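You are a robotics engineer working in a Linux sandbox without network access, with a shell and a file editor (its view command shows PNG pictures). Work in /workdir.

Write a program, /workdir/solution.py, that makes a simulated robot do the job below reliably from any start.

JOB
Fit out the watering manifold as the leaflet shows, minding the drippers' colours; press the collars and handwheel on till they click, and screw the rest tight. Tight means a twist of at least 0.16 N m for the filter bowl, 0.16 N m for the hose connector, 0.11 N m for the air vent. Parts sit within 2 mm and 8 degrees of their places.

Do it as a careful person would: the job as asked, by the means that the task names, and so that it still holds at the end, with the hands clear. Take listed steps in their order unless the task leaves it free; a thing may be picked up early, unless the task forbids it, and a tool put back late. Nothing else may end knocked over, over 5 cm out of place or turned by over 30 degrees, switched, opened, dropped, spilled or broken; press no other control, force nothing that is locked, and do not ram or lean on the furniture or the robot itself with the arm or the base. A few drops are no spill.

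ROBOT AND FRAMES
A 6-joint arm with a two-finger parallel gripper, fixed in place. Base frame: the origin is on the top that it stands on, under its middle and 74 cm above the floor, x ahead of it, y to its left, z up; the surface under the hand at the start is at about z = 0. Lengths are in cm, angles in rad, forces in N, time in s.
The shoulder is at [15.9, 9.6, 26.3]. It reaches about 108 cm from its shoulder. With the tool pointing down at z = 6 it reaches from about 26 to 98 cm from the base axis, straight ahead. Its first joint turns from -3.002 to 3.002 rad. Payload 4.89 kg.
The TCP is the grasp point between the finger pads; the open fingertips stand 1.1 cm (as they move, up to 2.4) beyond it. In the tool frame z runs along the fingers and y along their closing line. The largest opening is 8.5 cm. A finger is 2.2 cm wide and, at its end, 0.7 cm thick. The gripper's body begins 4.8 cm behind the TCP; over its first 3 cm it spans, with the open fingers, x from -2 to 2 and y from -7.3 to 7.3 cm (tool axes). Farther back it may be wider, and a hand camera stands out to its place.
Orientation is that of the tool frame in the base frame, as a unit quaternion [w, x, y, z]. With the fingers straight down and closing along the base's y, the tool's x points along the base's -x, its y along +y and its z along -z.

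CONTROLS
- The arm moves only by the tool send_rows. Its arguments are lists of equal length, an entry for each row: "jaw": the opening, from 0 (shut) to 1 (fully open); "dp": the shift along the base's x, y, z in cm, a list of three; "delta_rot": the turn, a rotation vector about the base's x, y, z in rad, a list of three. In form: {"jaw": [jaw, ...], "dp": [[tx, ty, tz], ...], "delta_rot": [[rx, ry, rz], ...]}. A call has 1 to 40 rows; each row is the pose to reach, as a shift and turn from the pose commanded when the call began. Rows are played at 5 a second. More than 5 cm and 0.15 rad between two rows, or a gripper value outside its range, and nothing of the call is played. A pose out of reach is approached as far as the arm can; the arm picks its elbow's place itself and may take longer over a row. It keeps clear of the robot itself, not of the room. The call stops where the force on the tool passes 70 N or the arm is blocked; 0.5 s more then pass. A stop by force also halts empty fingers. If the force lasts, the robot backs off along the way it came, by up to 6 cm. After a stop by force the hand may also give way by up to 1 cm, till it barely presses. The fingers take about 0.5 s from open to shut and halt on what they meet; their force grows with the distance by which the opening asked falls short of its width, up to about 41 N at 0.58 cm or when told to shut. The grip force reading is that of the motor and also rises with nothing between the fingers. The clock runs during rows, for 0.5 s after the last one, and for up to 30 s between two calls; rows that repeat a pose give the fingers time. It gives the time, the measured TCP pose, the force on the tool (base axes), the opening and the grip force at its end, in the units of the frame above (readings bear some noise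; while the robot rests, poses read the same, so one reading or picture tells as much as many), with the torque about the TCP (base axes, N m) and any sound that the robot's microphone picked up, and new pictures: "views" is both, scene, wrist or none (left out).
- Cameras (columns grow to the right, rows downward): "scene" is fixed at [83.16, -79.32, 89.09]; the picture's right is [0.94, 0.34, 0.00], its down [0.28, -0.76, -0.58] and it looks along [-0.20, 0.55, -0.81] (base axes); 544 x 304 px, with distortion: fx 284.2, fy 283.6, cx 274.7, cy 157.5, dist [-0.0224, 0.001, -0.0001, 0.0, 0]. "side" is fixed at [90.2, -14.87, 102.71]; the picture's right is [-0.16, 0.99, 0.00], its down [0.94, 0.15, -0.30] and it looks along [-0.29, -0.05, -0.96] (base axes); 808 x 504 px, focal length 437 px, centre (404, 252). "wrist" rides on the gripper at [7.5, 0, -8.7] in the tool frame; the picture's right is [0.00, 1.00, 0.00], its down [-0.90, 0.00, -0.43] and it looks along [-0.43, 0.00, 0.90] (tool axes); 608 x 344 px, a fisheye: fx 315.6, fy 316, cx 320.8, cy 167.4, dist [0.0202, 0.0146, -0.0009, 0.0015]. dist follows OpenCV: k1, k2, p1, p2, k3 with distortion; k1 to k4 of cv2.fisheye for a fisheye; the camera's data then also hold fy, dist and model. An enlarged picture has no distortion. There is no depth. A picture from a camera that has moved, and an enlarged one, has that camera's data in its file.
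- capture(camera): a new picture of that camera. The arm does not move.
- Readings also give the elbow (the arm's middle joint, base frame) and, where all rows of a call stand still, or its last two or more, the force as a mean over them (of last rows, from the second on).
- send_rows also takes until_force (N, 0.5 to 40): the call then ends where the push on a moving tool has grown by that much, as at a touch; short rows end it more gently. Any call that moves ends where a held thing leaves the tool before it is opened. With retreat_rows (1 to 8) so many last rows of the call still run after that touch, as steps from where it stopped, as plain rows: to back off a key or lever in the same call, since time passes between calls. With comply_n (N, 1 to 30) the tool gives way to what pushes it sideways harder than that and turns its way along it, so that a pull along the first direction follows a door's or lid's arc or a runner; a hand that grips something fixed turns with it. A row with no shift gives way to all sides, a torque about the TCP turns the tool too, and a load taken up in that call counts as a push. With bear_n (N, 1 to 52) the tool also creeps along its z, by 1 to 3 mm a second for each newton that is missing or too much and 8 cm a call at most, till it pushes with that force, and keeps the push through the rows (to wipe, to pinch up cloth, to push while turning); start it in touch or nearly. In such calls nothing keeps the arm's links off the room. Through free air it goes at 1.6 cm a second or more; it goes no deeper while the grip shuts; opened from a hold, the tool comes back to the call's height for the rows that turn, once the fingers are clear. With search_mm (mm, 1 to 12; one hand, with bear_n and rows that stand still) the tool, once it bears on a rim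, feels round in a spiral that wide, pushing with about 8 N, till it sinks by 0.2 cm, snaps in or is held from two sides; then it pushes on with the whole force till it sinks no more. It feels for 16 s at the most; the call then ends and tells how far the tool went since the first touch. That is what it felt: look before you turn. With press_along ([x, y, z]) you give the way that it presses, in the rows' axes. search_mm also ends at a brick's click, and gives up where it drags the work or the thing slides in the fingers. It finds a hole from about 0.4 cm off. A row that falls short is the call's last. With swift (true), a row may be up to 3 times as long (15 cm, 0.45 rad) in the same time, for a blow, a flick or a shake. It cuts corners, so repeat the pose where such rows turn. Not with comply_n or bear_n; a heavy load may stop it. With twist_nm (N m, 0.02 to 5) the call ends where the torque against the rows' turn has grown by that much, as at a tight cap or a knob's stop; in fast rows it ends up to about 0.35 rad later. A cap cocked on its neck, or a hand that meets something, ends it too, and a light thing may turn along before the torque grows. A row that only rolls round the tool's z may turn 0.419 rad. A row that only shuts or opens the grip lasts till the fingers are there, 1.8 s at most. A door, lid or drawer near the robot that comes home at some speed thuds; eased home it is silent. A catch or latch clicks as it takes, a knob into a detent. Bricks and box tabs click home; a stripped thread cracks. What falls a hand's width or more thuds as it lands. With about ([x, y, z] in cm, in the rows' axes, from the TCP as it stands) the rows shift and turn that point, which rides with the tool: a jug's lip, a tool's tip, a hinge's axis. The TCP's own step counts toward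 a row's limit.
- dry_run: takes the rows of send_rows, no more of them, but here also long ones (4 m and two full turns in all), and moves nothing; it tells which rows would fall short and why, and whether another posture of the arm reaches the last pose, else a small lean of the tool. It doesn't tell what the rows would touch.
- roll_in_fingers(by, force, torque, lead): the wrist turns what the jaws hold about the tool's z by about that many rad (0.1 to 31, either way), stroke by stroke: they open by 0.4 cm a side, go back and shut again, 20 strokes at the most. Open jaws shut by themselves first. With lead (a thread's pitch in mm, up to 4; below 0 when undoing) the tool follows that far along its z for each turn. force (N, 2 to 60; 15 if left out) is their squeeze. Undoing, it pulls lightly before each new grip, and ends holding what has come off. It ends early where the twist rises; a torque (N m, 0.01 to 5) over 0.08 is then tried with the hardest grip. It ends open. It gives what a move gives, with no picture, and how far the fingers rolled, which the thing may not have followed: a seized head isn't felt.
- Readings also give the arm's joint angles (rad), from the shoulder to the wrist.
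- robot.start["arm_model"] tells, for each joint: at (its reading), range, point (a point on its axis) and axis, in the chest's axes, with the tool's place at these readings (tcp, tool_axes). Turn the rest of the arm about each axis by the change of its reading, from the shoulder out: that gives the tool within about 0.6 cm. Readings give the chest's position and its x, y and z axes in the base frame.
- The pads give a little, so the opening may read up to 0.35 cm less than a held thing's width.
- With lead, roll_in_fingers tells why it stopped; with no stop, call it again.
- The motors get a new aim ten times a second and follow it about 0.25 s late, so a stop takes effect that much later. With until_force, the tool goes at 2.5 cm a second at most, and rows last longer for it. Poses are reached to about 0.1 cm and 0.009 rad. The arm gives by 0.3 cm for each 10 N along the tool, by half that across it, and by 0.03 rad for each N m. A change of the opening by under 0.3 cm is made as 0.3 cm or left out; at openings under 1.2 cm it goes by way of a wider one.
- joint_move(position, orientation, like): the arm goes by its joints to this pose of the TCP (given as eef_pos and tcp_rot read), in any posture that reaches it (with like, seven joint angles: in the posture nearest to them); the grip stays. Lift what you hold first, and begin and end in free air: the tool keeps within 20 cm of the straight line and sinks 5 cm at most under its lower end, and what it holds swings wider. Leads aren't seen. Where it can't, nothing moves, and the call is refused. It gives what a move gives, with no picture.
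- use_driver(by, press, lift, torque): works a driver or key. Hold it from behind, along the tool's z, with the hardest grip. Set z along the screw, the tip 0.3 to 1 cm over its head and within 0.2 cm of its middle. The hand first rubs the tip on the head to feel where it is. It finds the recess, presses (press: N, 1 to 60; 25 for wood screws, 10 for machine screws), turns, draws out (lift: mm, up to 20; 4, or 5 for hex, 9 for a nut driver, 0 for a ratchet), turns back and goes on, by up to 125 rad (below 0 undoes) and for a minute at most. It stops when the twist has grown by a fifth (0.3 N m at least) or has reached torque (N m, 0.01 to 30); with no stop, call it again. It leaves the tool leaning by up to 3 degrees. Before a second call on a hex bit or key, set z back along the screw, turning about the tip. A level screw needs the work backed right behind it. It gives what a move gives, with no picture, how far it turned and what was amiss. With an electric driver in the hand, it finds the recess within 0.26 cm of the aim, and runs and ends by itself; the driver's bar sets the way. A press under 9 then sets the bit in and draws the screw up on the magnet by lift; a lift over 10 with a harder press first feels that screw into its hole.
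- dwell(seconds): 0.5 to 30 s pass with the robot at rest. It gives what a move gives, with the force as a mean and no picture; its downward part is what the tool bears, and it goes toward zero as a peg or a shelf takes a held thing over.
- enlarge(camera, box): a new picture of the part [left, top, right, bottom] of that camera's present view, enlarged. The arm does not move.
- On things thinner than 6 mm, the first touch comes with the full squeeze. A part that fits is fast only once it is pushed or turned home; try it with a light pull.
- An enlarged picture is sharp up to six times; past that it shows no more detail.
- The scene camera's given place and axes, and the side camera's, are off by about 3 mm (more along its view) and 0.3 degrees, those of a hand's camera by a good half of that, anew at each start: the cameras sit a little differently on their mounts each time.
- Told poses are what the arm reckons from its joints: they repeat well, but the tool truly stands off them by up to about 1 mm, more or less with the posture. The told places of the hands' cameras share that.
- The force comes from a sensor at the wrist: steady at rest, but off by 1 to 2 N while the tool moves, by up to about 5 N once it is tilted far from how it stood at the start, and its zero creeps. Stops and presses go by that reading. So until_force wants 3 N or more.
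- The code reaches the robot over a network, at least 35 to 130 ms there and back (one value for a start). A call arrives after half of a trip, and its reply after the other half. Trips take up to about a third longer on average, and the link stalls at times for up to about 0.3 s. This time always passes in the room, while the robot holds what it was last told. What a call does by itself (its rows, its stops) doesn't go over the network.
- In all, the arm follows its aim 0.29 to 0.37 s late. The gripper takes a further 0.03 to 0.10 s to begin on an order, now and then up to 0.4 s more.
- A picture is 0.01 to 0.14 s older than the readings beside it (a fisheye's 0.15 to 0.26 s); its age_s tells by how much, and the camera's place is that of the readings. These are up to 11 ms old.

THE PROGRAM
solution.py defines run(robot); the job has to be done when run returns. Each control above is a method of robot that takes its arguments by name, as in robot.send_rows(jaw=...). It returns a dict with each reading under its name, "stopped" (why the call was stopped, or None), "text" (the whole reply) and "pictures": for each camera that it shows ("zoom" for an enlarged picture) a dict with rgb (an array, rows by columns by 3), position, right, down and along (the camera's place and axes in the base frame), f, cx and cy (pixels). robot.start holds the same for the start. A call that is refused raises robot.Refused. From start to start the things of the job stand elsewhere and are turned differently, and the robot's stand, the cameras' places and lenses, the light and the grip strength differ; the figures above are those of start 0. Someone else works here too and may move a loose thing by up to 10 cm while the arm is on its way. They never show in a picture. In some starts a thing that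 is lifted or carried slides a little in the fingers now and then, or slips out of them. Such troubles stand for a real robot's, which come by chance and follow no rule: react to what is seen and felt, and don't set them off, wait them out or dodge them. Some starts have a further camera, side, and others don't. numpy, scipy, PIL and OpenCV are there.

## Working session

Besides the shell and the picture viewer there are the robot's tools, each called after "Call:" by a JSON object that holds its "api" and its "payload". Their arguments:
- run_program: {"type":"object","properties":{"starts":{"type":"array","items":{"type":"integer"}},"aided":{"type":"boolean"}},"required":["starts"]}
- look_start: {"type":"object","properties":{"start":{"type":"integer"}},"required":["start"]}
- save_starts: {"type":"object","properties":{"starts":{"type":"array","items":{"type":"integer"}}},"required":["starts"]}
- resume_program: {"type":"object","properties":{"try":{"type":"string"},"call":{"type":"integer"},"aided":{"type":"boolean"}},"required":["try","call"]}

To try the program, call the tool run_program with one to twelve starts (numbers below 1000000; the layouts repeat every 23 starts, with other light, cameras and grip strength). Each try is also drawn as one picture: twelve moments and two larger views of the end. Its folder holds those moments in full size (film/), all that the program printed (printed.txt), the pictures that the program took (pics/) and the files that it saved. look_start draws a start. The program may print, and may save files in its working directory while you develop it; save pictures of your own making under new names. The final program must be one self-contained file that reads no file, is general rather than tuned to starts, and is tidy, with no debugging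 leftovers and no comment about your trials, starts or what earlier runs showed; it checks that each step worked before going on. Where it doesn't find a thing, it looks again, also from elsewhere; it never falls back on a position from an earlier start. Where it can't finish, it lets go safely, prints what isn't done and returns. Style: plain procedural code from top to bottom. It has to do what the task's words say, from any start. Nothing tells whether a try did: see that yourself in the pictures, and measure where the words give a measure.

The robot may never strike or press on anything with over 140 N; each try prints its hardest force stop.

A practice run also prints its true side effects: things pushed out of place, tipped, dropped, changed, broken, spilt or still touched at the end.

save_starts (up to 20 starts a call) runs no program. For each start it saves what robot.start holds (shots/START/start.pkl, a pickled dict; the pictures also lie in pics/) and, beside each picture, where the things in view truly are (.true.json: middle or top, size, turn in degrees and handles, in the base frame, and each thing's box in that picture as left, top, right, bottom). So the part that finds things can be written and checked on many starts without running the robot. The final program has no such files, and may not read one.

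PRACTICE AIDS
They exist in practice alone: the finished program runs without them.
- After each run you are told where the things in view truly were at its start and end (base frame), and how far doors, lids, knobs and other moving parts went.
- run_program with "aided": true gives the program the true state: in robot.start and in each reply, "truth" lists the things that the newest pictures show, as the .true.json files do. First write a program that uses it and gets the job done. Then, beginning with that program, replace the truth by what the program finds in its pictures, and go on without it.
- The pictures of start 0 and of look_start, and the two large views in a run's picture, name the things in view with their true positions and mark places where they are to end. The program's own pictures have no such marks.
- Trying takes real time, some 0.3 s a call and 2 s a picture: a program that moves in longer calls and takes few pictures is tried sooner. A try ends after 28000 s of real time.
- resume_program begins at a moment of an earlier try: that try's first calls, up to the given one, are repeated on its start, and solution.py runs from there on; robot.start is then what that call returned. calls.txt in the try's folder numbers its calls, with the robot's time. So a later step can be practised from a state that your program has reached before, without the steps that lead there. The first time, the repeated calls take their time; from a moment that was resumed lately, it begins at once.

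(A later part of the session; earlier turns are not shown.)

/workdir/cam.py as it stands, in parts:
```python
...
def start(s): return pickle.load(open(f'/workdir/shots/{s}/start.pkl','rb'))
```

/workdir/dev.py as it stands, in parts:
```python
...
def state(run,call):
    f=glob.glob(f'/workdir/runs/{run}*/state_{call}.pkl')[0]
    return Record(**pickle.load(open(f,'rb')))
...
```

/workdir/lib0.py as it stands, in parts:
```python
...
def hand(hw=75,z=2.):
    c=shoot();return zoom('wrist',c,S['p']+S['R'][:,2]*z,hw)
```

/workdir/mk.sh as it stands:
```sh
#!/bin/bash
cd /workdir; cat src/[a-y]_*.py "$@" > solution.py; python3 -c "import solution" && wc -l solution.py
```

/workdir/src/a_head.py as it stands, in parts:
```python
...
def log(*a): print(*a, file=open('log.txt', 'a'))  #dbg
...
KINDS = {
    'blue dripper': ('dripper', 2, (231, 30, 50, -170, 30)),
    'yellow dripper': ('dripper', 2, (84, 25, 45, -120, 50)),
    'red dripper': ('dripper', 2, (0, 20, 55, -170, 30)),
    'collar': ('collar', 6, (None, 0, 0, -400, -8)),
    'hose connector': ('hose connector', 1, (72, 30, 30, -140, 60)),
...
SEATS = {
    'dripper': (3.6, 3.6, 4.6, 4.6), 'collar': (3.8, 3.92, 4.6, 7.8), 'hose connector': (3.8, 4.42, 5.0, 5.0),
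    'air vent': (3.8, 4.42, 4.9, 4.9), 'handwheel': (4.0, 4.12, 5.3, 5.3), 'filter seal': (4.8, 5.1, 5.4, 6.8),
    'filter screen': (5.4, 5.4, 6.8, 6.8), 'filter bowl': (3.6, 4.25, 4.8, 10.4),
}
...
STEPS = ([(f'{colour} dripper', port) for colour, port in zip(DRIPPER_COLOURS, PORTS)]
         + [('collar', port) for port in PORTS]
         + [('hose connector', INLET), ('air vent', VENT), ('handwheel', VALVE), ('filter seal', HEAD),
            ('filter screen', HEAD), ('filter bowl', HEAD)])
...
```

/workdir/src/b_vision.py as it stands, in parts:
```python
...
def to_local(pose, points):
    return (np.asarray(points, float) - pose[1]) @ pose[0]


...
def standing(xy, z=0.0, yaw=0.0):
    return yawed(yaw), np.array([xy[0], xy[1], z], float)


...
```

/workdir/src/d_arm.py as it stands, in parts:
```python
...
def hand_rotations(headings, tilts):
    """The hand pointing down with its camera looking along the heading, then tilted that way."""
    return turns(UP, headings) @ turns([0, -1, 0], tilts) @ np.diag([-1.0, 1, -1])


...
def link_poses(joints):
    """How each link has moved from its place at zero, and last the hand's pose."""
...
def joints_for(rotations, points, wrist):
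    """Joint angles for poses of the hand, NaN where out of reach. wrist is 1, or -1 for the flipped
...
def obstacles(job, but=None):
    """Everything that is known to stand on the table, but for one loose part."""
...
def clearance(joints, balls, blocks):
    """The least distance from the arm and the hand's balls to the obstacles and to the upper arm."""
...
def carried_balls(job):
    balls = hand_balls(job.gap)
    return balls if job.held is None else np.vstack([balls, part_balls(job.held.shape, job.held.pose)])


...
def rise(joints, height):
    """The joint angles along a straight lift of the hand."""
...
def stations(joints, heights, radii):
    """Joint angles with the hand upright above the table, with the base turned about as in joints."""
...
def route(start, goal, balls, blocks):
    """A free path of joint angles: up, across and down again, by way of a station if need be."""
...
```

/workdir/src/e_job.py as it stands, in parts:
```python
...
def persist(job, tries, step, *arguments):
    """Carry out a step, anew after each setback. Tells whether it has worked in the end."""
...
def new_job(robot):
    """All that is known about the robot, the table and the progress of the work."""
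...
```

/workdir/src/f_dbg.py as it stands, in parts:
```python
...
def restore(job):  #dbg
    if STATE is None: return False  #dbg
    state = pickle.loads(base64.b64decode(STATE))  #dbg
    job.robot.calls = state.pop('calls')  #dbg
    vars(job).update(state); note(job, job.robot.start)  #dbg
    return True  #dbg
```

```bash
cd /workdir && cat runs/032_start463/log.txt && cat exp/collect.py
```

```text
== 5 ('fit_part', 'yellow dripper') call 187 t 244.5
      heard thud 249.3
  suspect [ 57.97 -11.41   1.4 ] 0.89
  examined yellow dripper [ 57.801 -10.445   0.755] lean 1.69 0.87 [-17.332   9.795   0.755]
  approach 5.1 3.1
  again 0.77 0.5 [-0.099  0.069 -0.   ] False
  gripped yellow dripper [ 59.063 -11.962   1.008] gap 1.25 39.9 [-1.43  3.41  0.11] tilt 0.79 axis [-0.779 -0.    -0.628] 1.995
  lifted 1.25 [1.19  0.    3.706] 0.89 True 0
  manifold quality 0.29900820250196
  seat [ 77.103 -34.352   0.   ] 0.35 [ 0.048 -0.002  0.   ] 0.29
  held [1.19  0.    3.706] [([1.08, -0.04, 3.87], 0.89, 0.54), ([1.06, -0.02, 3.9], 0.88, 0.48)] 
    push 10 309.9 [ 77.205 -34.41    3.647] F [-0.7  0.9 -2.6] gap 1.25 STOP 
    off [-2.852 -0.097]
    push 20 312.6 [ 77.214 -34.38    3.638] F [-1.   1.1 -2.6] gap 1.25 STOP 
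  inspect [ 0.081 -0.081  0.059] 0.79


def grab(job, box=None):
    reply = job.robot.capture(camera='wrist') if box is None else job.robot.enlarge(camera='wrist', box=box)
    picture = dict(reply['pictures']['wrist' if box is None else 'zoom'])
    return dict(picture=picture, hand=job.hand, gap=job.gap, truth=reply.get('truth'))


def aim(job, point, distance, heading=None, tilt=0.0):
    headings, tilts = heading_grid((0, 0.25, -0.25, 0.5, -0.5))
    rotations = hand_rotations(headings, tilts)
    eyes = point - distance * rotations @ unit(np.array([-0.36, 0, 1]))
    costs = 2.5 * np.abs(tilts - tilt) + (0 if heading is None else 1.5 * np.abs(wrap(headings - heading)))
    sight = np.linspace(eyes, np.tile(point, (len(eyes), 1)), 20)[:-2]
    costs += 5 * (distances(sight, large_obstacles(job)).min(0) < 0.5)
    stops = (eyes - rotations @ CAMERA_AT)[:, None]
    if go_best(job, rotations, stops, costs, carried_balls(job), obstacles(job), 2) is None:
        raise Setback('the camera cannot get to its place')


NAMES = {'collar': 'locking collar'}


def run(robot):
    import copy
    robot = Counted(robot)
    job = new_job(robot)
    rng = np.random.default_rng(int(abs(robot.start['pictures']['scene']['position'][0]) * 1000))
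    find_manifold(job)
    calibrate_camera(job)
    wide = []
    for xy in [(26, 0), (-30, 2), (-30, -10), (-36, 16), (28, 14)]:
        point = to_world(job.manifold, xy + (0,))
        try:
            aim(job, point, 42)
        except Setback:
            continue
        g = grab(job)
        wide.append(dict(g, point=point))
        view = make_view(g['picture'], job.hand, job.gap); remount(view, job.mount)
        take_stock(job, view, point, 36)
    save = lambda name, data: pickle.dump(dict(data, job=copy.deepcopy({k: v for k, v in vars(job).items() if k != 'robot'})), open(name, 'wb'))
    save('wide.pkl', dict(wide=wide))
    first = {(t['name'], tuple(t['centre'])) for g in wide for t in g['truth']}
    print(sorted({n for n, _ in first}))
    order = [0, 6, 12, 13, 14, 15, 16, 17, 7, 1, 8, 2]
    for n, k in enumerate(order):
        kind, at = STEPS[k]
        at = PORTS[rng.integers(6)] if k < 12 else at
        try:
            fetch(job, kind, at)
            a, b = held_pose(job)[1], to_world(job.manifold, at + (0,))
            share = min(rng.uniform(0.2, 1.25), 1)
            foot = (a + share * (b - a)) * [1, 1, 0] + UP * max(rng.uniform(7, 10), SEATS[job.held.shape][3] + 1.3) + np.r_[rng.normal(0, .8, 2), 0]
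            rotations = hand_rotations(np.linspace(-np.pi, np.pi, 24, endpoint=False), rng.choice([0, 0, .2, -.3, .45, -.5]))
            stops = (foot - rotations @ job.held.pose[1])[:, None]
            if go_best(job, rotations, stops, np.zeros(24), carried_balls(job), obstacles(job), 0.5) is None:
                print('no way', kind); foot = held_pose(job)[1]
            shape, job.held = job.held.shape, None
            job.opening = 8.5
            shift(job, np.r_[rng.normal(0, 1.5, 2), 1], 0.8)
        except Setback as e:
            print('setback', kind, e)
            if 'left the' not in str(e): continue
            foot = job.hand[1]; shape = KINDS[kind][0]; job.opening = 8.5
        job.wanted[kind] -= 1
        note(job, robot.dwell(seconds=2))
        point = foot * [1, 1, 0]
        try:
            aim(job, point, 36)
            over = grab(job)
            ts = [t for t in over['truth'] if t['name'] == NAMES.get(kind, kind) and not any(nm == t['name'] and np.linalg.norm(np.array(c) - t['centre']) < .5 for nm, c in first)]
            print(n, kind, 'drop', foot, [(t['centre'], t['tilt']) for t in ts])
            if ts:
                target = np.array(ts[0]['centre']); first.add((ts[0]['name'], tuple(ts[0]['centre'])))
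            else:
                view = make_view(over['picture'], job.hand, job.gap)
                pl = patches(view, likeness(view, kind, wood_tone(view)), point, 14, 1.2, 1.4)
                pl = [p for p in pl if np.linalg.norm(p[:2] - to_world(job.manifold, VALVE + (0,))[:2]) > 3]
                target = pl[0] if pl else point + UP
            job.loose.append(Record(kind='x', shape=shape, pose=standing(target, max(target[2] - 1.5, 0)), merit=3, distance=0))
            closes, h0 = [], yaw_of(job.hand) + np.pi
            for j in range(3):
                aim(job, target, 22, h0 + 2.1 * j, 0.25)
                g = grab(job)
                view = make_view(g['picture'], job.hand, job.gap); remount(view, job.mount)
                half = np.clip((2.2 + 0.5 * max(height_of(shape), 2 * radius_of(shape))) * pixels_per_cm(view, target), 50, 165)
                middle = np.clip(project(view, target), half, np.array(view.size) - half)
                closes.append((g, grab(job, np.r_[middle - half, middle + half].astype(int).tolist())))
            save(f'drop_{n}.pkl', dict(kind=kind, foot=foot, over=over, closes=closes, truth=ts, target=target))
        except Setback as e:
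            print('setback', kind, e)
```

```bash
cd /workdir && cat > exp/drop.py <<'P'


CHANCE = {'dripper': 0.3, 'collar': 0.4}


class Clumsy(Counted):
    """Lets a carried part go once per armed step."""
    def send_rows(self, **k):
        job = self.job
        moving = np.linalg.norm(k['dp'][-1]) > 4 and 'until_force' not in k
        if self.armed and job.held is not None and moving:
            self.armed = False
            n = len(k['jaw'])
            cut = int(np.clip(self.rng.uniform(0.1, 1.05) * n, 1, n))
            dp, rot = k['dp'][:cut + 1], k['delta_rot'][:cut + 1]
            wide = min((job.gap + 2.5) / 8.5, 1)
            jaw = k['jaw'][:cut - 1] + [wide] * (len(dp) - cut + 1)
            jaw, dp, rot = jaw[-38:] + [wide] * 2, dp[-38:] + dp[-1:] * 2, rot[-38:] + rot[-1:] * 2
            self.calls += 2
            first = self.inner.send_rows(jaw=jaw, dp=dp, delta_rot=rot)
            log('  ** DROP', job.held.kind, cut, n, first['eef_pos'], 'local', to_local(job.manifold, np.array(first['eef_pos'])))
            r = self.inner.send_rows(jaw=[k['jaw'][-1]] * 4, dp=[[0, 0, 0]] * 4, delta_rot=[[0, 0, 0]] * 4)
            r['stopped'] = 'the held thing left the tool'
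            return r
        self.calls += 1
        r = self.inner.send_rows(**k)
        self.clock = r.get('time_s') or self.clock
        return r


def run(robot):
    robot = Clumsy(robot)
    robot.armed = False
    job = new_job(robot)
    robot.job, robot.rng = job, np.random.default_rng(int(abs(robot.start['eef_pos'][0]) * 1000 + robot.start['pictures'].get('scene', {'position': [0]})['position'][0] * 100))
    going = restore(job) or persist(job, 3, get_ready)
    out = []
    while going and len(job.fitted) < len(STEPS):
        kind, at = STEPS[len(job.fitted)]
        shape = KINDS[kind][0]
        dropped = robot.armed = robot.rng.uniform() < CHANCE.get(shape, 1.0)
        t0 = robot.clock
        ok = persist(job, 4, fit_part, kind, at)
        robot.armed = False
        if dropped or not ok:
            out.append(f"{len(job.fitted) - ok}:{kind.split()[-1]}:{'ok' if ok else 'FAIL'}:{robot.clock - t0:.0f}")
        if not ok:
            log('  ** FAILED', kind)
            if job.held is not None:
                persist(job, 1, set_down)
            if shape in ('dripper', 'collar', 'filter seal', 'filter screen') and sum('FAIL' in o for o in out) > 2:
                break
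            job.wanted[kind], job.presses, job.lost = job.wanted[kind] - 1, 0, None
            job.fitted.append((shape, standing(at, SEATS[shape][0])))
    persist(job, 3, withdraw)
    print(' '.join(out))
    print('calls', robot.calls, 'time', robot.clock)
P
./mk.sh exp/drop.py
```

```text
1948 solution.py
```

Call:
{"api": "run_program", "payload": {"starts": [484,487,491,494]}}

```text
start 484: the program ran to its end; ended at 1172 s after 789 calls; force stops 0; side effects: dm collar1 is still touched; picture: runs/033_start484/film.png
truly, at the start (base frame, cm): watering manifold middle [31.9, 1.1, 3.4], turned -63.0 degrees; blue dripper middle [17.1, 36.4, 2.7], turned -54.0 degrees; yellow dripper middle [14.6, 39.8, 2.7], turned -54.0 degrees; red dripper middle [12.1, 43.2, 2.7], turned -54.0 degrees; red dripper middle [15.7, 45.8, 2.7], turned -54.0 degrees; blue dripper middle [20.6, 39.0, 2.7], turned -54.0 degrees; yellow dripper middle [18.2, 42.4, 2.7], turned -54.0 degrees; filter seal middle [46.6, -12.8, 0.4], turned -30.0 degrees; filter screen middle [55.0, -11.9, 2.5], turned -19.0 degrees; locking collar middle [-0.6, 21.5, 0.8], turned -63.0 degrees; locking collar middle [4.5, 28.4, 0.8], turned -56.0 degrees; locking collar middle [22.6, 22.2, 0.8], turned -22.0 degrees; locking collar middle [4.4, 38.4, 0.8], turned -63.0 degrees; locking collar middle [13.4, 20.1, 0.8], turned -17.0 degrees; locking collar middle [11.7, 32.3, 0.8], turned -58.0 degrees; filter bowl middle [65.4, 3.3, 3.9], turned -35.0 degrees
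truly, at the end (base frame, cm): watering manifold middle [31.9, 1.1, 3.4], turned -63.0 degrees; blue dripper middle [31.7, -6.0, 5.7], turned -147.0 degrees; yellow dripper middle [33.6, -9.7, 5.7], turned 178.0 degrees; red dripper middle [29.9, -2.3, 5.7], turned 38.0 degrees; red dripper middle [27.9, 1.5, 5.7], turned 112.0 degrees; blue dripper middle [24.1, 8.9, 5.7], turned -96.0 degrees; yellow dripper middle [26.0, 5.2, 5.7], turned -132.0 degrees; filter seal middle [46.6, -12.8, 0.4], turned -30.0 degrees; filter screen middle [55.0, -11.9, 2.5], turned -19.0 degrees; locking collar middle [0.5, 14.6, 3.5], turned -138.0 degrees; locking collar middle [29.8, -2.3, 4.6], turned -164.0 degrees; locking collar middle [27.9, 1.5, 4.6], turned -118.0 degrees; locking collar middle [24.1, 9.0, 4.6], turned -97.0 degrees; locking collar middle [31.7, -6.0, 4.6], turned -30.0 degrees; locking collar middle [26.0, 5.2, 4.6], turned 119.0 degrees; filter bowl middle [65.4, 3.3, 3.9], turned -35.0 degrees
Setback: the blue dripper has left the fingers.
Setback: the red dripper has left the fingers.
Setback: the red dripper has left the fingers.
Setback: the yellow dripper has left the fingers.
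Setback: the collar has left the fingers.
Setback: the collar has left the fingers.
Setback: the collar has left the fingers.
Setback: the collar has left the fingers.
Setback: there is no free way to the collar.
Setback: the wrist cannot change its posture.
Setback: the wrist cannot change its posture.
Setback: the wrist cannot change its posture.
Setback: the wrist cannot change its posture.
Setback: the wrist cannot change its posture.
Setback: the wrist cannot change its posture.
Setback: the wrist cannot change its posture.
Setback: the wrist cannot change its posture.
Setback: the wrist cannot change its posture.
Setback: the wrist cannot change its posture.
Setback: the wrist cannot change its posture.
Setback: the wrist cannot change its posture.
Setback: the wrist cannot change its posture.
Setback: the wrist cannot change its posture.
Setback: the wrist cannot change its posture.
Setback: the wrist cannot change its posture.
Setback: the wrist cannot change its posture.
Setback: the wrist cannot change its posture.
Setback: the wrist cannot change its posture.
Setback: the wrist cannot change its posture.
Setback: the wrist cannot change its posture.
Setback: the wrist cannot change its posture.
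Setback: the wrist cannot change its posture.
Setback: the wrist cannot change its posture.
Setback: the wrist cannot change its posture.
Setback: the wrist cannot change its posture.
0:dripper:ok:71 2:dripper:ok:138 3:dripper:ok:95 5:dripper:ok:98 7:collar:ok:72 8:collar:ok:88 10:collar:ok:97 11:collar:FAIL:280 12:connector:FAIL:0 13:vent:FAIL:0 14:handwheel:FAIL:0 15:seal:FAIL:0
calls 789 time 1172.4

start 487: the program ran to its end; ended at 2101 s after 1393 calls; force stops 0; side effects: none; picture: runs/033_start487/film.png
truly, at the start (base frame, cm): watering manifold middle [70.7, -32.4, 3.4], turned -39.0 degrees; blue dripper middle [51.9, -0.4, 2.7], turned -32.0 degrees; yellow dripper middle [48.3, 1.8, 2.7], turned -32.0 degrees; red dripper middle [44.8, 4.1, 2.7], turned -32.0 degrees; red dripper middle [47.1, 7.8, 2.7], turned -32.0 degrees; blue dripper middle [54.2, 3.3, 2.7], turned -32.0 degrees; yellow dripper middle [50.7, 5.6, 2.7], turned -32.0 degrees; filter seal middle [80.5, -51.0, 0.4], turned -64.0 degrees; filter screen middle [93.3, -34.7, 2.5], turned -41.0 degrees; locking collar middle [36.4, -14.5, 0.8], turned -53.0 degrees; locking collar middle [42.2, -21.7, 0.8], turned -38.0 degrees; locking collar middle [47.2, -25.9, 0.8], turned -66.0 degrees; locking collar middle [39.4, -6.1, 0.8], turned -80.0 degrees; locking collar middle [51.1, -12.1, 0.8], turned -56.0 degrees; locking collar middle [46.0, -15.4, 0.8], turned -11.0 degrees; filter bowl middle [98.0, -40.9, 3.9], turned -80.0 degrees
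truly, at the end (base frame, cm): watering manifold middle [70.7, -32.3, 3.4], turned -38.0 degrees; blue dripper middle [55.6, -25.5, 0.7], turned -122.0 degrees; yellow dripper middle [76.9, -41.5, 5.7], turned -56.0 degrees; red dripper middle [70.2, -36.3, 5.7], turned -77.0 degrees; red dripper middle [67.0, -33.7, 5.7], turned -71.0 degrees; blue dripper middle [73.5, -38.9, 5.7], turned -56.0 degrees; yellow dripper middle [63.6, -31.1, 5.7], turned -121.0 degrees; filter seal middle [75.5, -30.7, 5.2], turned -68.0 degrees; filter screen middle [75.5, -30.7, 7.9], turned -56.0 degrees; locking collar middle [73.5, -38.9, 4.6], turned -43.0 degrees; locking collar middle [66.9, -33.7, 4.6], turned 100.0 degrees; locking collar middle [63.7, -31.1, 4.6], turned -59.0 degrees; locking collar middle [70.2, -36.3, 4.6], turned 4.0 degrees; locking collar middle [60.4, -28.5, 4.6], turned -65.0 degrees; locking collar middle [76.8, -41.5, 4.6], turned -102.0 degrees; filter bowl middle [77.1, -36.3, 6.6], turned 150.0 degrees
Setback: the blue dripper has left the fingers.
Setback: the fingers have met something beside the blue dripper.
Setback: the fingers have met something beside the blue dripper.
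Setback: the fingers have met something beside the blue dripper.
Setback: the yellow dripper has left the fingers.
Setback: the red dripper has left the fingers.
Setback: the collar has left the fingers.
Setback: the collar has left the fingers.
Setback: the collar has left the fingers.
Setback: the collar has left the fingers.
Setback: the collar has left the fingers.
Setback: the hose connector has left the fingers.
Setback: the air vent has left the fingers.
Setback: the handwheel has left the fingers.
Setback: the filter seal has left the fingers.
Setback: the filter screen has left the fingers.
Setback: the filter bowl has left the fingers.
Setback: there is no free way to the filter bowl.
Setback: there is no free way to the filter bowl.
Setback: there is no free way to the filter bowl.
0:dripper:FAIL:144 1:dripper:ok:85 6:collar:ok:138 8:collar:ok:151 9:collar:ok:235 12:connector:ok:139 13:vent:ok:458 14:handwheel:ok:62 15:seal:ok:64 16:screen:ok:98 17:bowl:FAIL:146
calls 1393 time 2101.3

start 491: the program ran to its end; ended at 801 s after 571 calls; force stops 0; side effects: dm collar3 is still touched; picture: runs/033_start491/film.png
truly, at the start (base frame, cm): watering manifold middle [34.0, 8.6, 3.4], turned -62.0 degrees; blue dripper middle [15.2, 35.1, 2.7], turned -34.0 degrees; yellow dripper middle [11.8, 37.4, 2.7], turned -34.0 degrees; red dripper middle [8.3, 39.7, 2.7], turned -34.0 degrees; red dripper middle [10.7, 43.4, 2.7], turned -34.0 degrees; blue dripper middle [17.7, 38.7, 2.7], turned -34.0 degrees; yellow dripper middle [14.2, 41.1, 2.7], turned -34.0 degrees; filter seal middle [45.8, -11.1, 0.4], turned -21.0 degrees; filter screen middle [59.0, 4.2, 2.5], turned -36.0 degrees; locking collar middle [-4.8, 25.5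, 0.8], turned -74.0 degrees; locking collar middle [3.7, 21.0, 0.8], turned -35.0 degrees; locking collar middle [13.0, 15.5, 0.8], turned -6.0 degrees; locking collar middle [3.4, 35.0, 0.8], turned -31.0 degrees; locking collar middle [18.4, 22.2, 0.8], turned -53.0 degrees; locking collar middle [27.1, 31.5, 0.8], turned -45.0 degrees; filter bowl middle [62.9, 9.4, 3.9], turned -57.0 degrees
truly, at the end (base frame, cm): watering manifold middle [34.1, 8.6, 3.4], turned -62.0 degrees; blue dripper middle [34.0, 1.4, 5.7], turned -110.0 degrees; yellow dripper middle [36.0, -2.3, 5.7], turned -130.0 degrees; red dripper middle [32.1, 5.1, 5.7], turned 158.0 degrees; red dripper middle [30.0, 8.8, 5.7], turned -111.0 degrees; blue dripper middle [26.1, 16.2, 5.7], turned -81.0 degrees; yellow dripper middle [28.0, 12.5, 5.7], turned -96.0 degrees; filter seal middle [45.8, -11.1, 0.4], turned -21.0 degrees; filter screen middle [59.0, 4.2, 2.5], turned -36.0 degrees; locking collar middle [32.0, 5.1, 4.6], turned -170.0 degrees; locking collar middle [34.0, 1.4, 4.6], turned -141.0 degrees; locking collar middle [13.0, 15.5, 3.0], turned -6.0 degrees; locking collar middle [28.1, 12.5, 4.6], turned -142.0 degrees; locking collar middle [30.1, 8.8, 4.6], turned -99.0 degrees; locking collar middle [26.1, 16.2, 4.6], turned -88.0 degrees; filter bowl middle [62.9, 9.4, 3.9], turned -57.0 degrees
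Setback: the red dripper has left the fingers.
Setback: the yellow dripper has left the fingers.
Setback: the collar has left the fingers.
Setback: the collar has left the fingers.
Setback: the collar has left the fingers.
Setback: the wrist cannot change its posture.
Setback: the wrist cannot change its posture.
Setback: the wrist cannot change its posture.
Setback: the wrist cannot change its posture.
Setback: the wrist cannot change its posture.
Setback: the wrist cannot change its posture.
Setback: the wrist cannot change its posture.
Setback: the wrist cannot change its posture.
Setback: the wrist cannot change its posture.
Setback: the wrist cannot change its posture.
Setback: the wrist cannot change its posture.
Setback: the wrist cannot change its posture.
Setback: the wrist cannot change its posture.
Setback: the wrist cannot change its posture.
Setback: the wrist cannot change its posture.
Setback: the wrist cannot change its posture.
Setback: the wrist cannot change its posture.
Setback: the wrist cannot change its posture.
Setback: the wrist cannot change its posture.
Setback: the wrist cannot change its posture.
Setback: the wrist cannot change its posture.
Setback: the wrist cannot change its posture.
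Setback: the wrist cannot change its posture.
Setback: the wrist cannot change its posture.
Setback: the wrist cannot change its posture.
Setback: the wrist cannot change its posture.
Setback: the wrist cannot change its posture.
Setback: the wrist cannot change its posture.
3:dripper:ok:140 5:dripper:ok:107 6:collar:ok:52 7:collar:ok:68 9:collar:ok:111 11:collar:FAIL:20 12:connector:FAIL:0 13:vent:FAIL:0 14:handwheel:FAIL:0 15:seal:FAIL:0
calls 571 time 800.9

start 494: the program ran to its end; ended at 2034 s after 1222 calls; force stops 0; side effects: none; picture: runs/033_start494/film.png
truly, at the start (base frame, cm): watering manifold middle [39.0, 8.8, 3.4], turned -41.0 degrees; blue dripper middle [19.7, 32.3, 2.7], turned -43.0 degrees; yellow dripper middle [16.6, 35.2, 2.7], turned -43.0 degrees; red dripper middle [13.6, 38.1, 2.7], turned -43.0 degrees; red dripper middle [16.6, 41.3, 2.7], turned -43.0 degrees; blue dripper middle [22.7, 35.6, 2.7], turned -43.0 degrees; yellow dripper middle [19.6, 38.4, 2.7], turned -43.0 degrees; filter seal middle [32.2, -15.3, 0.4], turned -59.0 degrees; filter screen middle [58.0, 8.7, 2.5], turned -9.0 degrees; locking collar middle [0.7, 17.7, 0.8], turned -19.0 degrees; locking collar middle [4.5, 26.5, 0.8], turned -69.0 degrees; locking collar middle [19.1, 16.8, 0.8], turned -34.0 degrees; locking collar middle [5.0, 39.1, 0.8], turned -23.0 degrees; locking collar middle [7.2, 32.6, 0.8], turned -55.0 degrees; locking collar middle [27.8, 23.2, 0.8], turned -79.0 degrees; filter bowl middle [66.8, 2.6, 3.9], turned -37.0 degrees
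truly, at the end (base frame, cm): watering manifold middle [38.9, 8.8, 3.4], turned -40.0 degrees; blue dripper middle [41.5, 2.1, 5.7], turned -114.0 degrees; yellow dripper middle [44.7, -0.6, 5.7], turned -114.0 degrees; red dripper middle [38.3, 4.8, 5.7], turned -114.0 degrees; red dripper middle [35.1, 7.5, 5.7], turned -113.0 degrees; blue dripper middle [28.7, 13.0, 5.7], turned -84.0 degrees; yellow dripper middle [31.8, 10.3, 5.7], turned -98.0 degrees; filter seal middle [43.8, 10.2, 5.2], turned -21.0 degrees; filter screen middle [43.8, 10.1, 7.9], turned 146.0 degrees; locking collar middle [44.7, -0.7, 4.6], turned -99.0 degrees; locking collar middle [38.3, 4.8, 4.6], turned -140.0 degrees; locking collar middle [41.5, 2.1, 4.6], turned -60.0 degrees; locking collar middle [28.7, 13.0, 4.6], turned -117.0 degrees; locking collar middle [35.1, 7.5, 4.6], turned -126.0 degrees; locking collar middle [31.9, 10.3, 4.6], turned -152.0 degrees; filter bowl middle [43.7, 10.1, 7.5], turned 176.0 degrees
Setback: the collar has left the fingers.
Setback: the collar has left the fingers.
Setback: the hose connector has left the fingers.
Setback: the air vent has left the fingers.
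Setback: the handwheel has left the fingers.
Setback: the filter seal has left the fingers.
Setback: the filter screen has left the fingers.
Setback: the filter bowl has left the fingers.
6:collar:ok:75 7:collar:ok:228 12:connector:ok:308 13:vent:ok:298 14:handwheel:ok:50 15:seal:ok:68 16:screen:ok:327 17:bowl:ok:216
calls 1222 time 2033.6
```

```bash
cd /workdir && grep -n -A28 "^== 11" runs/033_start491/log.txt | head -40 | cut -c1-420; echo ------; grep -n -A60 "^== 11" runs/033_start484/log.txt | head -64 | cut -c1-300
```

```text
188:== 11 ('fit_part', 'collar') call 558 t 780.7
189-  approach 1.4 4.2
190-  again 0.86 0.61 [ 0.066  0.114 -0.   ] False
191-  gripped collar [13.008 15.499 -0.   ] gap 2.8 43.4 [-0.09  0.07  0.97] tilt 0.32 axis [-0.313 -0.004 -0.95 ] -1.785
192-  lifted 2.8 [1.121 0.    2.621] 0.32 True 3
193-SETBACK the wrist cannot change its posture 571
194:== 11 ('fit_part', 'collar') call 571 t 800.9
195-SETBACK the wrist cannot change its posture 571
196:== 11 ('fit_part', 'collar') call 571 t 800.9
197-SETBACK the wrist cannot change its posture 571
198:== 11 ('fit_part', 'collar') call 571 t 800.9
199-SETBACK the wrist cannot change its posture 571
200-  ** FAILED collar
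201:== 11 ('set_down',) call 571 t 800.9
202-SETBACK the wrist cannot change its posture 571
203-== 12 ('fit_part', 'hose connector') call 571 t 800.9
204-SETBACK the wrist cannot change its posture 571
205-== 12 ('fit_part', 'hose connector') call 571 t 800.9
206-SETBACK the wrist cannot change its posture 571
207-== 12 ('fit_part', 'hose connector') call 571 t 800.9
208-SETBACK the wrist cannot change its posture 571
209-== 12 ('fit_part', 'hose connector') call 571 t 800.9
210-SETBACK the wrist cannot change its posture 571
211-  ** FAILED hose connector
212-== 12 ('set_down',) call 571 t 800.9
213-SETBACK the wrist cannot change its posture 571
214-== 13 ('fit_part', 'air vent') call 571 t 800.9
215-SETBACK the wrist cannot change its posture 571
216-== 13 ('fit_part', 'air vent') call 571 t 800.9
217-SETBACK the wrist cannot change its posture 571
218-== 13 ('fit_part', 'air vent') call 571 t 800.9
219-SETBACK the wrist cannot change its posture 571
220-== 13 ('fit_part', 'air vent') call 571 t 800.9
221-SETBACK the wrist cannot change its posture 571
222-  ** FAILED air vent
223-== 13 ('set_down',) call 571 t 800.9
224-SETBACK the wrist cannot change its posture 571
225-== 14 ('fit_part', 'handwheel') call 571 t 800.9
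226-SETBACK the wrist cannot change its posture 571
227-== 14 ('fit_part', 'handwheel') call 571 t 800.9
------
212:== 11 ('fit_part', 'collar') call 632 t 892.3
213-  approach 0.0 4.6
214-  again 0.97 0.51 [-0.007 -0.02  -0.   ] False
215-  gripped collar [-0.622 21.462 -0.   ] gap 2.79 47.3 [ 0.36  0.88 -0.06] tilt 0.0 axis [-0.003 -0.003 -1.   ] -1.573
216-  lifted 2.79 [0.036 0.    2.78 ] 0.0 True 0
217-  ** DROP collar 13 20 [33.25, 5.06, 12.66] local [-2.889  3.034 12.66 ]
218-      stopped the held thing left the tool 911.7 [33.24  5.07 12.66]
219-SETBACK the collar has left the fingers 643
220:== 11 ('fit_part', 'collar') call 643 t 905.7
221-  suspect [33.561 -9.791  4.   ] 0.98
222-  examined collar [32.755 -5.526  2.88 ] lean 0.54 0.39 [ 6.331 -2.191  2.88 ]
223-  suspect [33.561 -9.791  4.   ] 0.11
224-  suspect [27.823  9.722  2.   ] 0.79
225-  suspect [30.308  4.816  2.   ] 0.87
226-  examined collar [26.511  0.873  3.097] lean 1.57 0.73 [-2.199 -4.869  3.097]
227-SETBACK there is no free way to the collar 684
228:== 11 ('fit_part', 'collar') call 684 t 989.7
229-  suspect [21.761  7.623  1.4  ] 1.01
230-  examined collar [26.127  6.673  3.506] lean 1.44 0.42 [-7.546 -2.591  3.506]
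231-  suspect [22.011  7.623  1.4  ] 1.08
232-  examined collar [25.604  7.416  4.065] lean 1.69 0.39 [-8.445 -2.722  4.065]
233-  suspect [21.917  7.42   1.4  ] 0.83
234-  examined collar [25.577  7.288  5.037] lean 1.55 0.41 [-8.344 -2.803  5.037]
235-  suspect [34.61  -6.965  1.4  ] 0.82
236-  examined collar [34.26  -5.838  6.238] lean 1.87 0.33 [ 7.29  -0.99   6.238]
237-  suspect [ 0.37  14.605  1.4  ] 0.9
238-  examined collar [ 0.413 14.71   1.415] lean 1.56 0.94 [-26.337 -21.897   1.415]
239-  approach 16.2 4.0
240-  again 0.9 0.82 [-0.061  0.016 -0.   ] False
241-  gripped collar [-0.257 15.245  1.41 ] gap 2.85 47.2 [-0.93 -1.2   1.83] tilt 0.96 axis [ 0.577 -0.089  0.812] 2.018
242-  lifted 2.85 [-0.676  0.     0.848] -2.52 True 3
243-SETBACK the wrist cannot change its posture 789
244:== 11 ('fit_part', 'collar') call 789 t 1172.4
245-SETBACK the wrist cannot change its posture 789
246-  ** FAILED collar
247:== 11 ('set_down',) call 789 t 1172.4
248-SETBACK the wrist cannot change its posture 789
249-== 12 ('fit_part', 'hose connector') call 789 t 1172.4
250-SETBACK the wrist cannot change its posture 789
251-== 12 ('fit_part', 'hose connector') call 789 t 1172.4
252-SETBACK the wrist cannot change its posture 789
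253-== 12 ('fit_part', 'hose connector') call 789 t 1172.4
254-SETBACK the wrist cannot change its posture 789
255-== 12 ('fit_part', 'hose connector') call 789 t 1172.4
256-SETBACK the wrist cannot change its posture 789
257-  ** FAILED hose connector
258-== 12 ('set_down',) call 789 t 1172.4
259-SETBACK the wrist cannot change its posture 789
260-== 13 ('fit_part', 'air vent') call 789 t 1172.4
261-SETBACK the wrist cannot change its posture 789
262-== 13 ('fit_part', 'air vent') call 789 t 1172.4
263-SETBACK the wrist cannot change its posture 789
264-== 13 ('fit_part', 'air vent') call 789 t 1172.4
265-SETBACK the wrist cannot change its posture 789
266-== 13 ('fit_part', 'air vent') call 789 t 1172.4
267-SETBACK the wrist cannot change its posture 789
268-  ** FAILED air vent
269-== 13 ('set_down',) call 789 t 1172.4
270-SETBACK the wrist cannot change its posture 789
271-== 14 ('fit_part', 'handwheel') call 789 t 1172.4
272-SETBACK the wrist cannot change its posture 789
273-== 14 ('fit_part', 'handwheel') call 789 t 1172.4
274-SETBACK the wrist cannot change its posture 789
275-== 14 ('fit_part', 'handwheel') call 789 t 1172.4
```

```bash
cd /workdir && cat > t27.py <<'P'
from dev import *
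for run,call in (('033_start491',571),('033_start484',789)):
    job=state(run,call)
    print(job.joints,job.hand[1],job.leaflet[1])
    balls, blocks, wrist = carried_balls(job), obstacles(job), np.sign(job.joints[4])
    print('here',clearance(job.joints,balls,blocks))
    for h in (2,4,7,10,14,19,25):
        p=rise(job.joints,h); print(h, clearance(p,balls,blocks).round(1) if np.isfinite(p).all() else 'nan')
    for start in stations(job.joints * [1, 1, 1, 1, 1, 0], (25, 22), (30, 36)):
        rotation, point = link_poses(start)[-1]
        end = np.r_[joints_for(hand_rotations(start[0] + np.pi / 2, 0), point, -wrist)[:5], 0]
        shares = np.linspace(0, 1, 41)[:, None]
        path = start + shares * (end - start) - 0.25 * np.sin(np.pi * shares) * [0, 1, 0, 0, 0, 0]
        print(point, np.isfinite(end).all(), clearance(path, balls, blocks).min().round(1), route(job.joints,start,balls,blocks) is not None)
P
python3 t27.py
```

```text
[ 0.628  0.496  2.398 -0.483 -1.785 -0.738] [12.96 15.27  5.02] [38.638 27.219 -0.007]
here -0.21174922857434542
2 [-0.2 -0.2 -0.2]
4 [-0.2 -0.2 -0.3 -0.3]
7 [-0.2 -0.2 -0.3 -0.3 -0.9 -0.9]
10 [-0.2 -0.2 -0.3 -0.4 -0.9 -0.9 -0.1  0.7]
14 [-0.2 -0.2 -0.3 -0.3 -0.9 -0.9 -0.1  0.5  1.7  3.   3.2]
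19 nan
25 nan
[22.403 28.469 25.   ] True -2.2 False
[27.258 31.994 25.   ] True 2.6 False
[22.403 28.469 22.   ] True -1.0 False
[27.258 31.994 22.   ] True 4.3 False
[32.195 19.834 25.   ] True 4.5 False
[38.04 21.19 25.  ] True 4.3 False
[32.195 19.834 22.   ] True 4.7 False
[38.04 21.19 22.  ] True 2.2 False
[10.022 32.61  25.   ] True -4.6 False
[13.121 37.747 25.   ] True 1.5 False
[10.022 32.61  22.   ] True -2.9 False
[13.121 37.747 22.   ] True 3.3 False
[38.497  4.848 25.   ] True 11.3 False
[44.277  3.236 25.   ] True 9.1 False
[38.497  4.848 22.   ] True 9.4 False
[44.277  3.236 22.   ] True 7.3 False
[-6.104 30.546 25.   ] True -7.5 False
[-5.848 36.54  25.   ] True -2.9 False
[-6.104 30.546 22.   ] True -6.8 False
[-5.848 36.54  22.   ] True -1.1 False
[ 1.791  0.456  2.47   2.039  2.019 -0.342] [-0.41 15.55  4.64] [40.458 22.071 -0.007]
here -0.909817450906695
2 [-0.9 -1.  -1. ]
4 [-0.9 -1.  -1.  -1.2]
7 [-0.9 -1.  -1.  -1.4 -1.4 -1. ]
10 [-0.9 -1.  -1.  -1.5 -1.4 -1.  -0.4  0.9]
14 [-0.9 -1.  -1.  -1.4 -1.4 -1.  -0.6  0.7  2.1  3.5  4.1]
19 [-0.9 -1.  -1.  -1.6 -1.4 -1.  -0.3  1.1  2.6  4.   3.5  2.   0.7 -0.5]
25 [-0.9 -1.  -1.  -1.6 -1.4 -1.  -0.2  1.2  2.6  4.1  3.4  1.9  0.6 -0.6 -1.7 -2.6 -3.5 -4.3]
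[-13.629  26.349  25.   ] True -7.5 False
[-14.94   32.204  25.   ] True -6.6 False
[-13.629  26.349  22.   ] True -7.5 False
[-14.94   32.204  22.   ] True -5.0 False
[-1.819 31.913 25.   ] True -7.8 False
[-0.746 37.816 25.   ] True -1.5 False
[-1.819 31.913 22.   ] True -6.0 False
[-0.746 37.816 22.   ] True 0.4 False
[-22.34   16.625  25.   ] True -3.8 False
[-25.828  21.507  25.   ] True -3.8 False
[-22.34   16.625  22.   ] True -3.8 False
[-25.828  21.507  22.   ] True -3.8 False
[14.438 31.755 25.   ] True -4.8 False
[18.21  36.421 25.   ] True 1.6 False
[14.438 31.755 22.   ] True -3.0 False
[18.21  36.421 22.   ] True 3.5 False
[-26.841   1.002  25.   ] True -4.0 False
[-32.242   3.615  25.   ] True -3.9 False
[-26.841   1.002  22.   ] True -3.9 False
[-32.242   3.615  22.   ] True -3.9 False
```

```bash
cd /workdir && sed -n '1,400p' runs/033_start487/log.txt | grep -v "^    \(push\|off\|down\|roll\)\|^  seat\|heard snap" | cut -c1-200 | awk '/^== (0|13|17) /{p=1} /^== (1|2|14) /{p=0} p' | head -120
```

```text
== 0 ('get_ready',) call 0 t 0.0
found [ 70.626 -32.468   0.   ] -0.6737672867214661 [ 77.182 -13.601  -0.004] 0.9707329287993666
calibrated [ 70.731 -32.38   -0.   ] -0.6756589986040643 [-0.091 -0.031  0.117 -0.    -0.001  0.002]
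== 0 ('fit_part', 'blue dripper') call 42 t 42.8
  approach 0.0 3.0
  again 0.97 0.5 [-0.047 -0.037  0.   ] False
  gripped blue dripper [51.87  -0.448  0.6  ] gap 1.24 38.3 [-0.18  0.39  0.47] tilt 0.0 axis [-0.002 -0.    -1.   ] 1.571
  lifted 1.24 [0.058 0.    3.87 ] 0.0 True 0
  ** DROP blue dripper 6 10 [60.0, -21.75, 12.51] local [-15.021   1.583  12.51 ]
      stopped the held thing left the tool 66.9 [ 60.   -21.74  12.51]
SETBACK the blue dripper has left the fingers 59
== 0 ('fit_part', 'blue dripper') call 59 t 62.6
  suspect [ 54.5  -24.24   1.4 ] 0.93
  examined blue dripper [ 55.098 -24.498   0.754] lean 1.69 0.81 [-17.128  -3.627   0.754]
  approach 5.1 3.1
  again 0.8 0.53 [-0.035 -0.025 -0.   ] False
SETBACK the fingers have met something beside the blue dripper 86
== 0 ('fit_part', 'blue dripper') call 86 t 106.4
  suspect [ 54.312 -24.273   1.4  ] 0.9
  examined blue dripper [ 55.097 -24.528   0.756] lean 1.69 0.7 [-17.11   -3.652   0.756]
  approach 5.1 3.1
  again 0.78 0.57 [-0.033  0.03  -0.   ] False
SETBACK the fingers have met something beside the blue dripper 113
== 0 ('fit_part', 'blue dripper') call 113 t 146.4
  suspect [ 54.313 -24.249   1.4  ] 0.91
  examined blue dripper [ 55.081 -24.515   0.753] lean 1.69 0.79 [-17.13   -3.651   0.753]
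  approach 5.1 3.1
  again 0.76 0.55 [ 0.018  0.001 -0.   ] False
SETBACK the fingers have met something beside the blue dripper 140
  ** FAILED blue dripper
== 13 ('fit_part', 'air vent') call 860 t 1269.9
  approach 1.6 3.9
  again 0.89 0.37 [0.071 0.015 0.   ] False
  gripped air vent [ 94.795 -47.472   0.   ] gap 2.48 39.0 [-1.12  2.17  1.41] tilt 0.48 axis [-0.463  0.006 -0.887] 1.299
  lifted 2.48 [ 0.739 -0.     3.235] 0.48 True 3
  ** DROP air vent 6 20 [77.15, -35.41, 15.48] local [ 6.972  1.648 15.48 ]
      stopped the held thing left the tool 1289.0 [ 77.17 -35.4   15.49]
SETBACK the air vent has left the fingers 873
== 13 ('fit_part', 'air vent') call 873 t 1284.4
  suspect [ 77.17 -36.65   1.4 ] 0.36
  suspect [ 81.17 -32.4    1.4 ] 0.68
  suspect [ 70.92 -32.65   1.4 ] 0.32
  suspect [ 70.17 -39.65   1.4 ] 0.4
  suspect [ 75.92 -44.4    1.4 ] 0.73
  suspect [ 81.382 -35.748   4.   ] 0.66
  suspect [ 63.399 -26.242   2.   ] 0.33
  suspect [ 67.711 -29.656   2.   ] 0.25
  suspect [ 72.023 -33.07    2.   ] 0.36
  suspect [ 76.335 -36.484   2.   ] 0.42
  examined air vent [ 76.761 -44.333   1.066] lean 1.28 0.38 [12.205 -5.589  1.066]
  examined air vent [ 83.908 -35.103   1.08 ] lean 2.49 0.36 [12.08   6.084  1.08 ]
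  suspect [ 76.67 -37.15   1.4 ] 0.58
  suspect [ 80.42 -31.9    1.4 ] 0.62
  suspect [ 83.42 -34.4    1.4 ] 0.65
  suspect [ 74.67 -43.65   1.4 ] 0.84
  examined air vent [ 76.087 -44.428   1.297] lean 1.62 0.43 [11.737 -6.082  1.297]
  examined air vent [ 83.724 -34.844   1.01 ] lean 1.42 0.47 [11.775  6.173  1.01 ]
  suspect [ 70.644 -31.738   1.4  ] 0.37
  suspect [ 73.894 -35.238   1.4  ] 0.55
  suspect [ 66.394 -28.238   1.4  ] 0.5
  suspect [ 77.144 -36.488   1.4  ] 0.53
  suspect [ 66.894 -36.988   1.4  ] 0.5
  suspect [ 81.382 -35.748   4.   ] 0.48
  suspect [ 63.399 -26.242   2.   ] 0.41
  suspect [ 67.711 -29.656   2.   ] 0.33
  suspect [ 72.023 -33.07    2.   ] 0.32
  suspect [ 76.335 -36.484   2.   ] 0.55
  examined air vent [ 77.524 -36.828   1.587] lean 1.62 0.3 [8.145 0.769 1.587]
  examined air vent [ 77.606 -36.799   1.15 ] lean 1.13 0.29 [8.191 0.842 1.15 ]
  suspect [ 66.971 -37.101   1.4  ] 0.42
  suspect [ 63.721 -34.601   1.4  ] 0.42
  suspect [ 70.221 -39.601   1.4  ] 0.65
  suspect [ 57.971 -30.101   1.4  ] 0.63
  suspect [ 76.221 -44.351   1.4  ] 0.67
  suspect [ 63.399 -26.242   2.   ] 0.58
  suspect [ 67.711 -29.656   2.   ] 0.41
  suspect [ 72.023 -33.07    2.   ] 0.32
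  suspect [ 76.335 -36.484   2.   ] 0.35
  examined air vent [ 76.03  -44.379   0.943] lean 1.3 0.4 [11.661 -6.078  0.943]
  examined air vent [ 71.05  -40.804   1.278] lean 1.25 0.33 [ 5.538 -6.368  1.278]
  suspect [ 87.545 -41.763   1.4  ] 0.9
  examined air vent [ 87.489 -41.84    1.265] lean 1.58 0.82 [19.069  3.024  1.265]
  approach 13.4 3.7
  again 0.82 0.46 [-0.01  -0.029  0.   ] False
  gripped air vent [ 87.88  -40.269   1.276] gap 2.48 38.8 [0.14 0.08 0.19] tilt 0.16 axis [-0.986  0.001  0.167] 1.724
  lifted 2.48 [1.644 0.    1.541] 1.74 True 3
  set down [ 54.398 -13.436   1.216] lean 1.57 tilt 0.17 low -0.04 0.0
  examined air vent [ 53.81  -14.961   1.261] lean 1.57 0.78 [-24.021   3.192   1.26 ]
  approach 2.6 3.9
  again 0.84 0.74 [-0.013  0.059 -0.   ] False
  gripped air vent [ 54.238 -13.312   1.26 ] gap 2.48 38.3 [-1.33  1.04 -0.13] tilt 0.8 axis [ 0.696 -0.003 -0.718] 0.949
  lifted 2.48 [-0.91   0.     2.976] -0.77 True 3
  set down [ 54.055 -14.987   0.022] lean 0.0 tilt 0.77 low 0.02 0.0
  approach 0.0 4.3
  again 0.86 0.5 [-0.009  0.012  0.   ] False
  gripped air vent [ 54.047 -14.975   0.   ] gap 2.48 38.4 [-0.48  0.52  0.03] tilt 0.01 axis [ 0.002  0.006 -1.   ] 1.567
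  lifted 2.48 [0.016 0.    3.18 ] -0.0 True 0
  held [0.016 0.    3.18 ] [([-0.02, 0.0, 3.23], 0.0, 0.8), ([-0.02, 0.0, 3.23], 0.0, 0.8)] 
  inspect [ 0.008 -0.046 -0.005] 0.72
```

```bash
cd /workdir && sed -n 78,88p runs/033_start487/calls.txt | cut -c1-330; ls runs/033_start487/pics | sed -n 1,60p | tr '\n' ' '; cat mont.py; grep -n "def tip_length" -A6 src/b_vision.py
```

```text
78 88.5 s enlarge
79 95.0 s send_rows
80 95.2 s dry_run
81 99.8 s send_rows
82 101.1 s send_rows
83 101.1 s capture
84 101.2 s enlarge
85 104.5 s send_rows
86 106.4 s send_rows
87 106.7 s dry_run
88 109.1 s send_rows
000_scene.json 000_scene.png 000_side.json 000_side.png 000_wrist.json 000_wrist.png 003_wrist.json 003_wrist.png 007_wrist.json 007_wrist.png 010_wrist.json 010_wrist.png 014_wrist.json 014_wrist.png 017_wrist.json 017_wrist.png 021_wrist.json 021_wrist.png 022_zoom.json 022_zoom.png 023_zoom.json 023_zoom.png 027_wrist.json 027_wrist.png 028_zoom.json 028_zoom.png 029_zoom.json 029_zoom.png 030_zoom.json 030_zoom.png 031_zoom.json 031_zoom.png 034_wrist.json 034_wrist.png 038_wrist.json 038_wrist.png 039_zoom.json 039_zoom.png 043_wrist.json 043_wrist.png 044_zoom.json 044_zoom.png 047_wrist.json 047_wrist.png 048_zoom.json 048_zoom.png 055_wrist.json 055_wrist.png 056_zoom.json 056_zoom.png 074_wrist.json 074_wrist.png 075_zoom.json 075_zoom.png 076_zoom.json 076_zoom.png 080_wrist.json 080_wrist.png 081_zoom.json 081_zoom.png import sys,cv2,numpy as np
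out=sys.argv[1];cols=int(sys.argv[2]);sc=float(sys.argv[3]);fs=sys.argv[4:]
ims=[cv2.imread(f) for f in fs]
h=max(i.shape[0] for i in ims);w=max(i.shape[1] for i in ims)
L=[]
for f,i in zip(fs,ims):
    c=np.zeros((h,w,3),np.uint8);c[:i.shape[0],:i.shape[1]]=i
    c=cv2.resize(c,None,fx=sc,fy=sc,interpolation=cv2.INTER_CUBIC if sc>1 else cv2.INTER_AREA)
    cv2.putText(c,f.split('/')[-1][:-4],(3,14),0,0.45,(0,255,255),1);L.append(c)
while len(L)%cols:L.append(L[0]*0)
cv2.imwrite(out,np.vstack([np.hstack(L[i:i+cols]) for i in range(0,len(L),cols)]))
58:def tip_length(gap):
59-    """How far the fingertips stand beyond the TCP at this opening."""
60-    return np.sqrt(32.5 - (gap / 2 - 0.6) ** 2) - 3.28
61-
62-
63-def leaflet_points(across, up):
64-    """Points of the leaflet's face, in the frame under the middle of its lower edge."""
```

```bash
cd /workdir && P=runs/033_start487/pics; ls $P | grep png | sed -n 30,50p | tr '\n' ' '; python3 mont.py pics/m.png 3 0.8 $P/081_zoom.png $P/08[4-9]_*.png $P/09[0-2]_*.png | head; python3 - <<'P'
from dev import *
job=state('033_start487',86); print(job.hand, job.manifold[1], job.force)
job=state('033_start487',113); print(job.hand, job.force)
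P
```

```text
081_zoom.png 084_wrist.png 085_zoom.png 091_wrist.png 092_zoom.png 099_wrist.png 1000_wrist.png 1001_zoom.png 1004_wrist.png 1005_zoom.png 1008_wrist.png 1009_zoom.png 100_zoom.png 1012_wrist.png 1013_zoom.png 1014_zoom.png 1015_zoom.png 1016_zoom.png 1017_zoom.png 1018_zoom.png 1019_zoom.png (array([[-0.654,  0.34 , -0.676],
       [ 0.24 ,  0.94 ,  0.241],
       [ 0.717, -0.005, -0.697]]), array([ 60.11, -26.33,   6.49])) [ 70.731 -32.38   -0.   ] [ 1.1 -1.5 -1.6]
(array([[-0.658,  0.354, -0.664],
       [ 0.253,  0.935,  0.248],
       [ 0.709, -0.005, -0.705]]), array([ 60.11, -26.37,   6.65])) [ 1.2 -1.9 -1.9]
```

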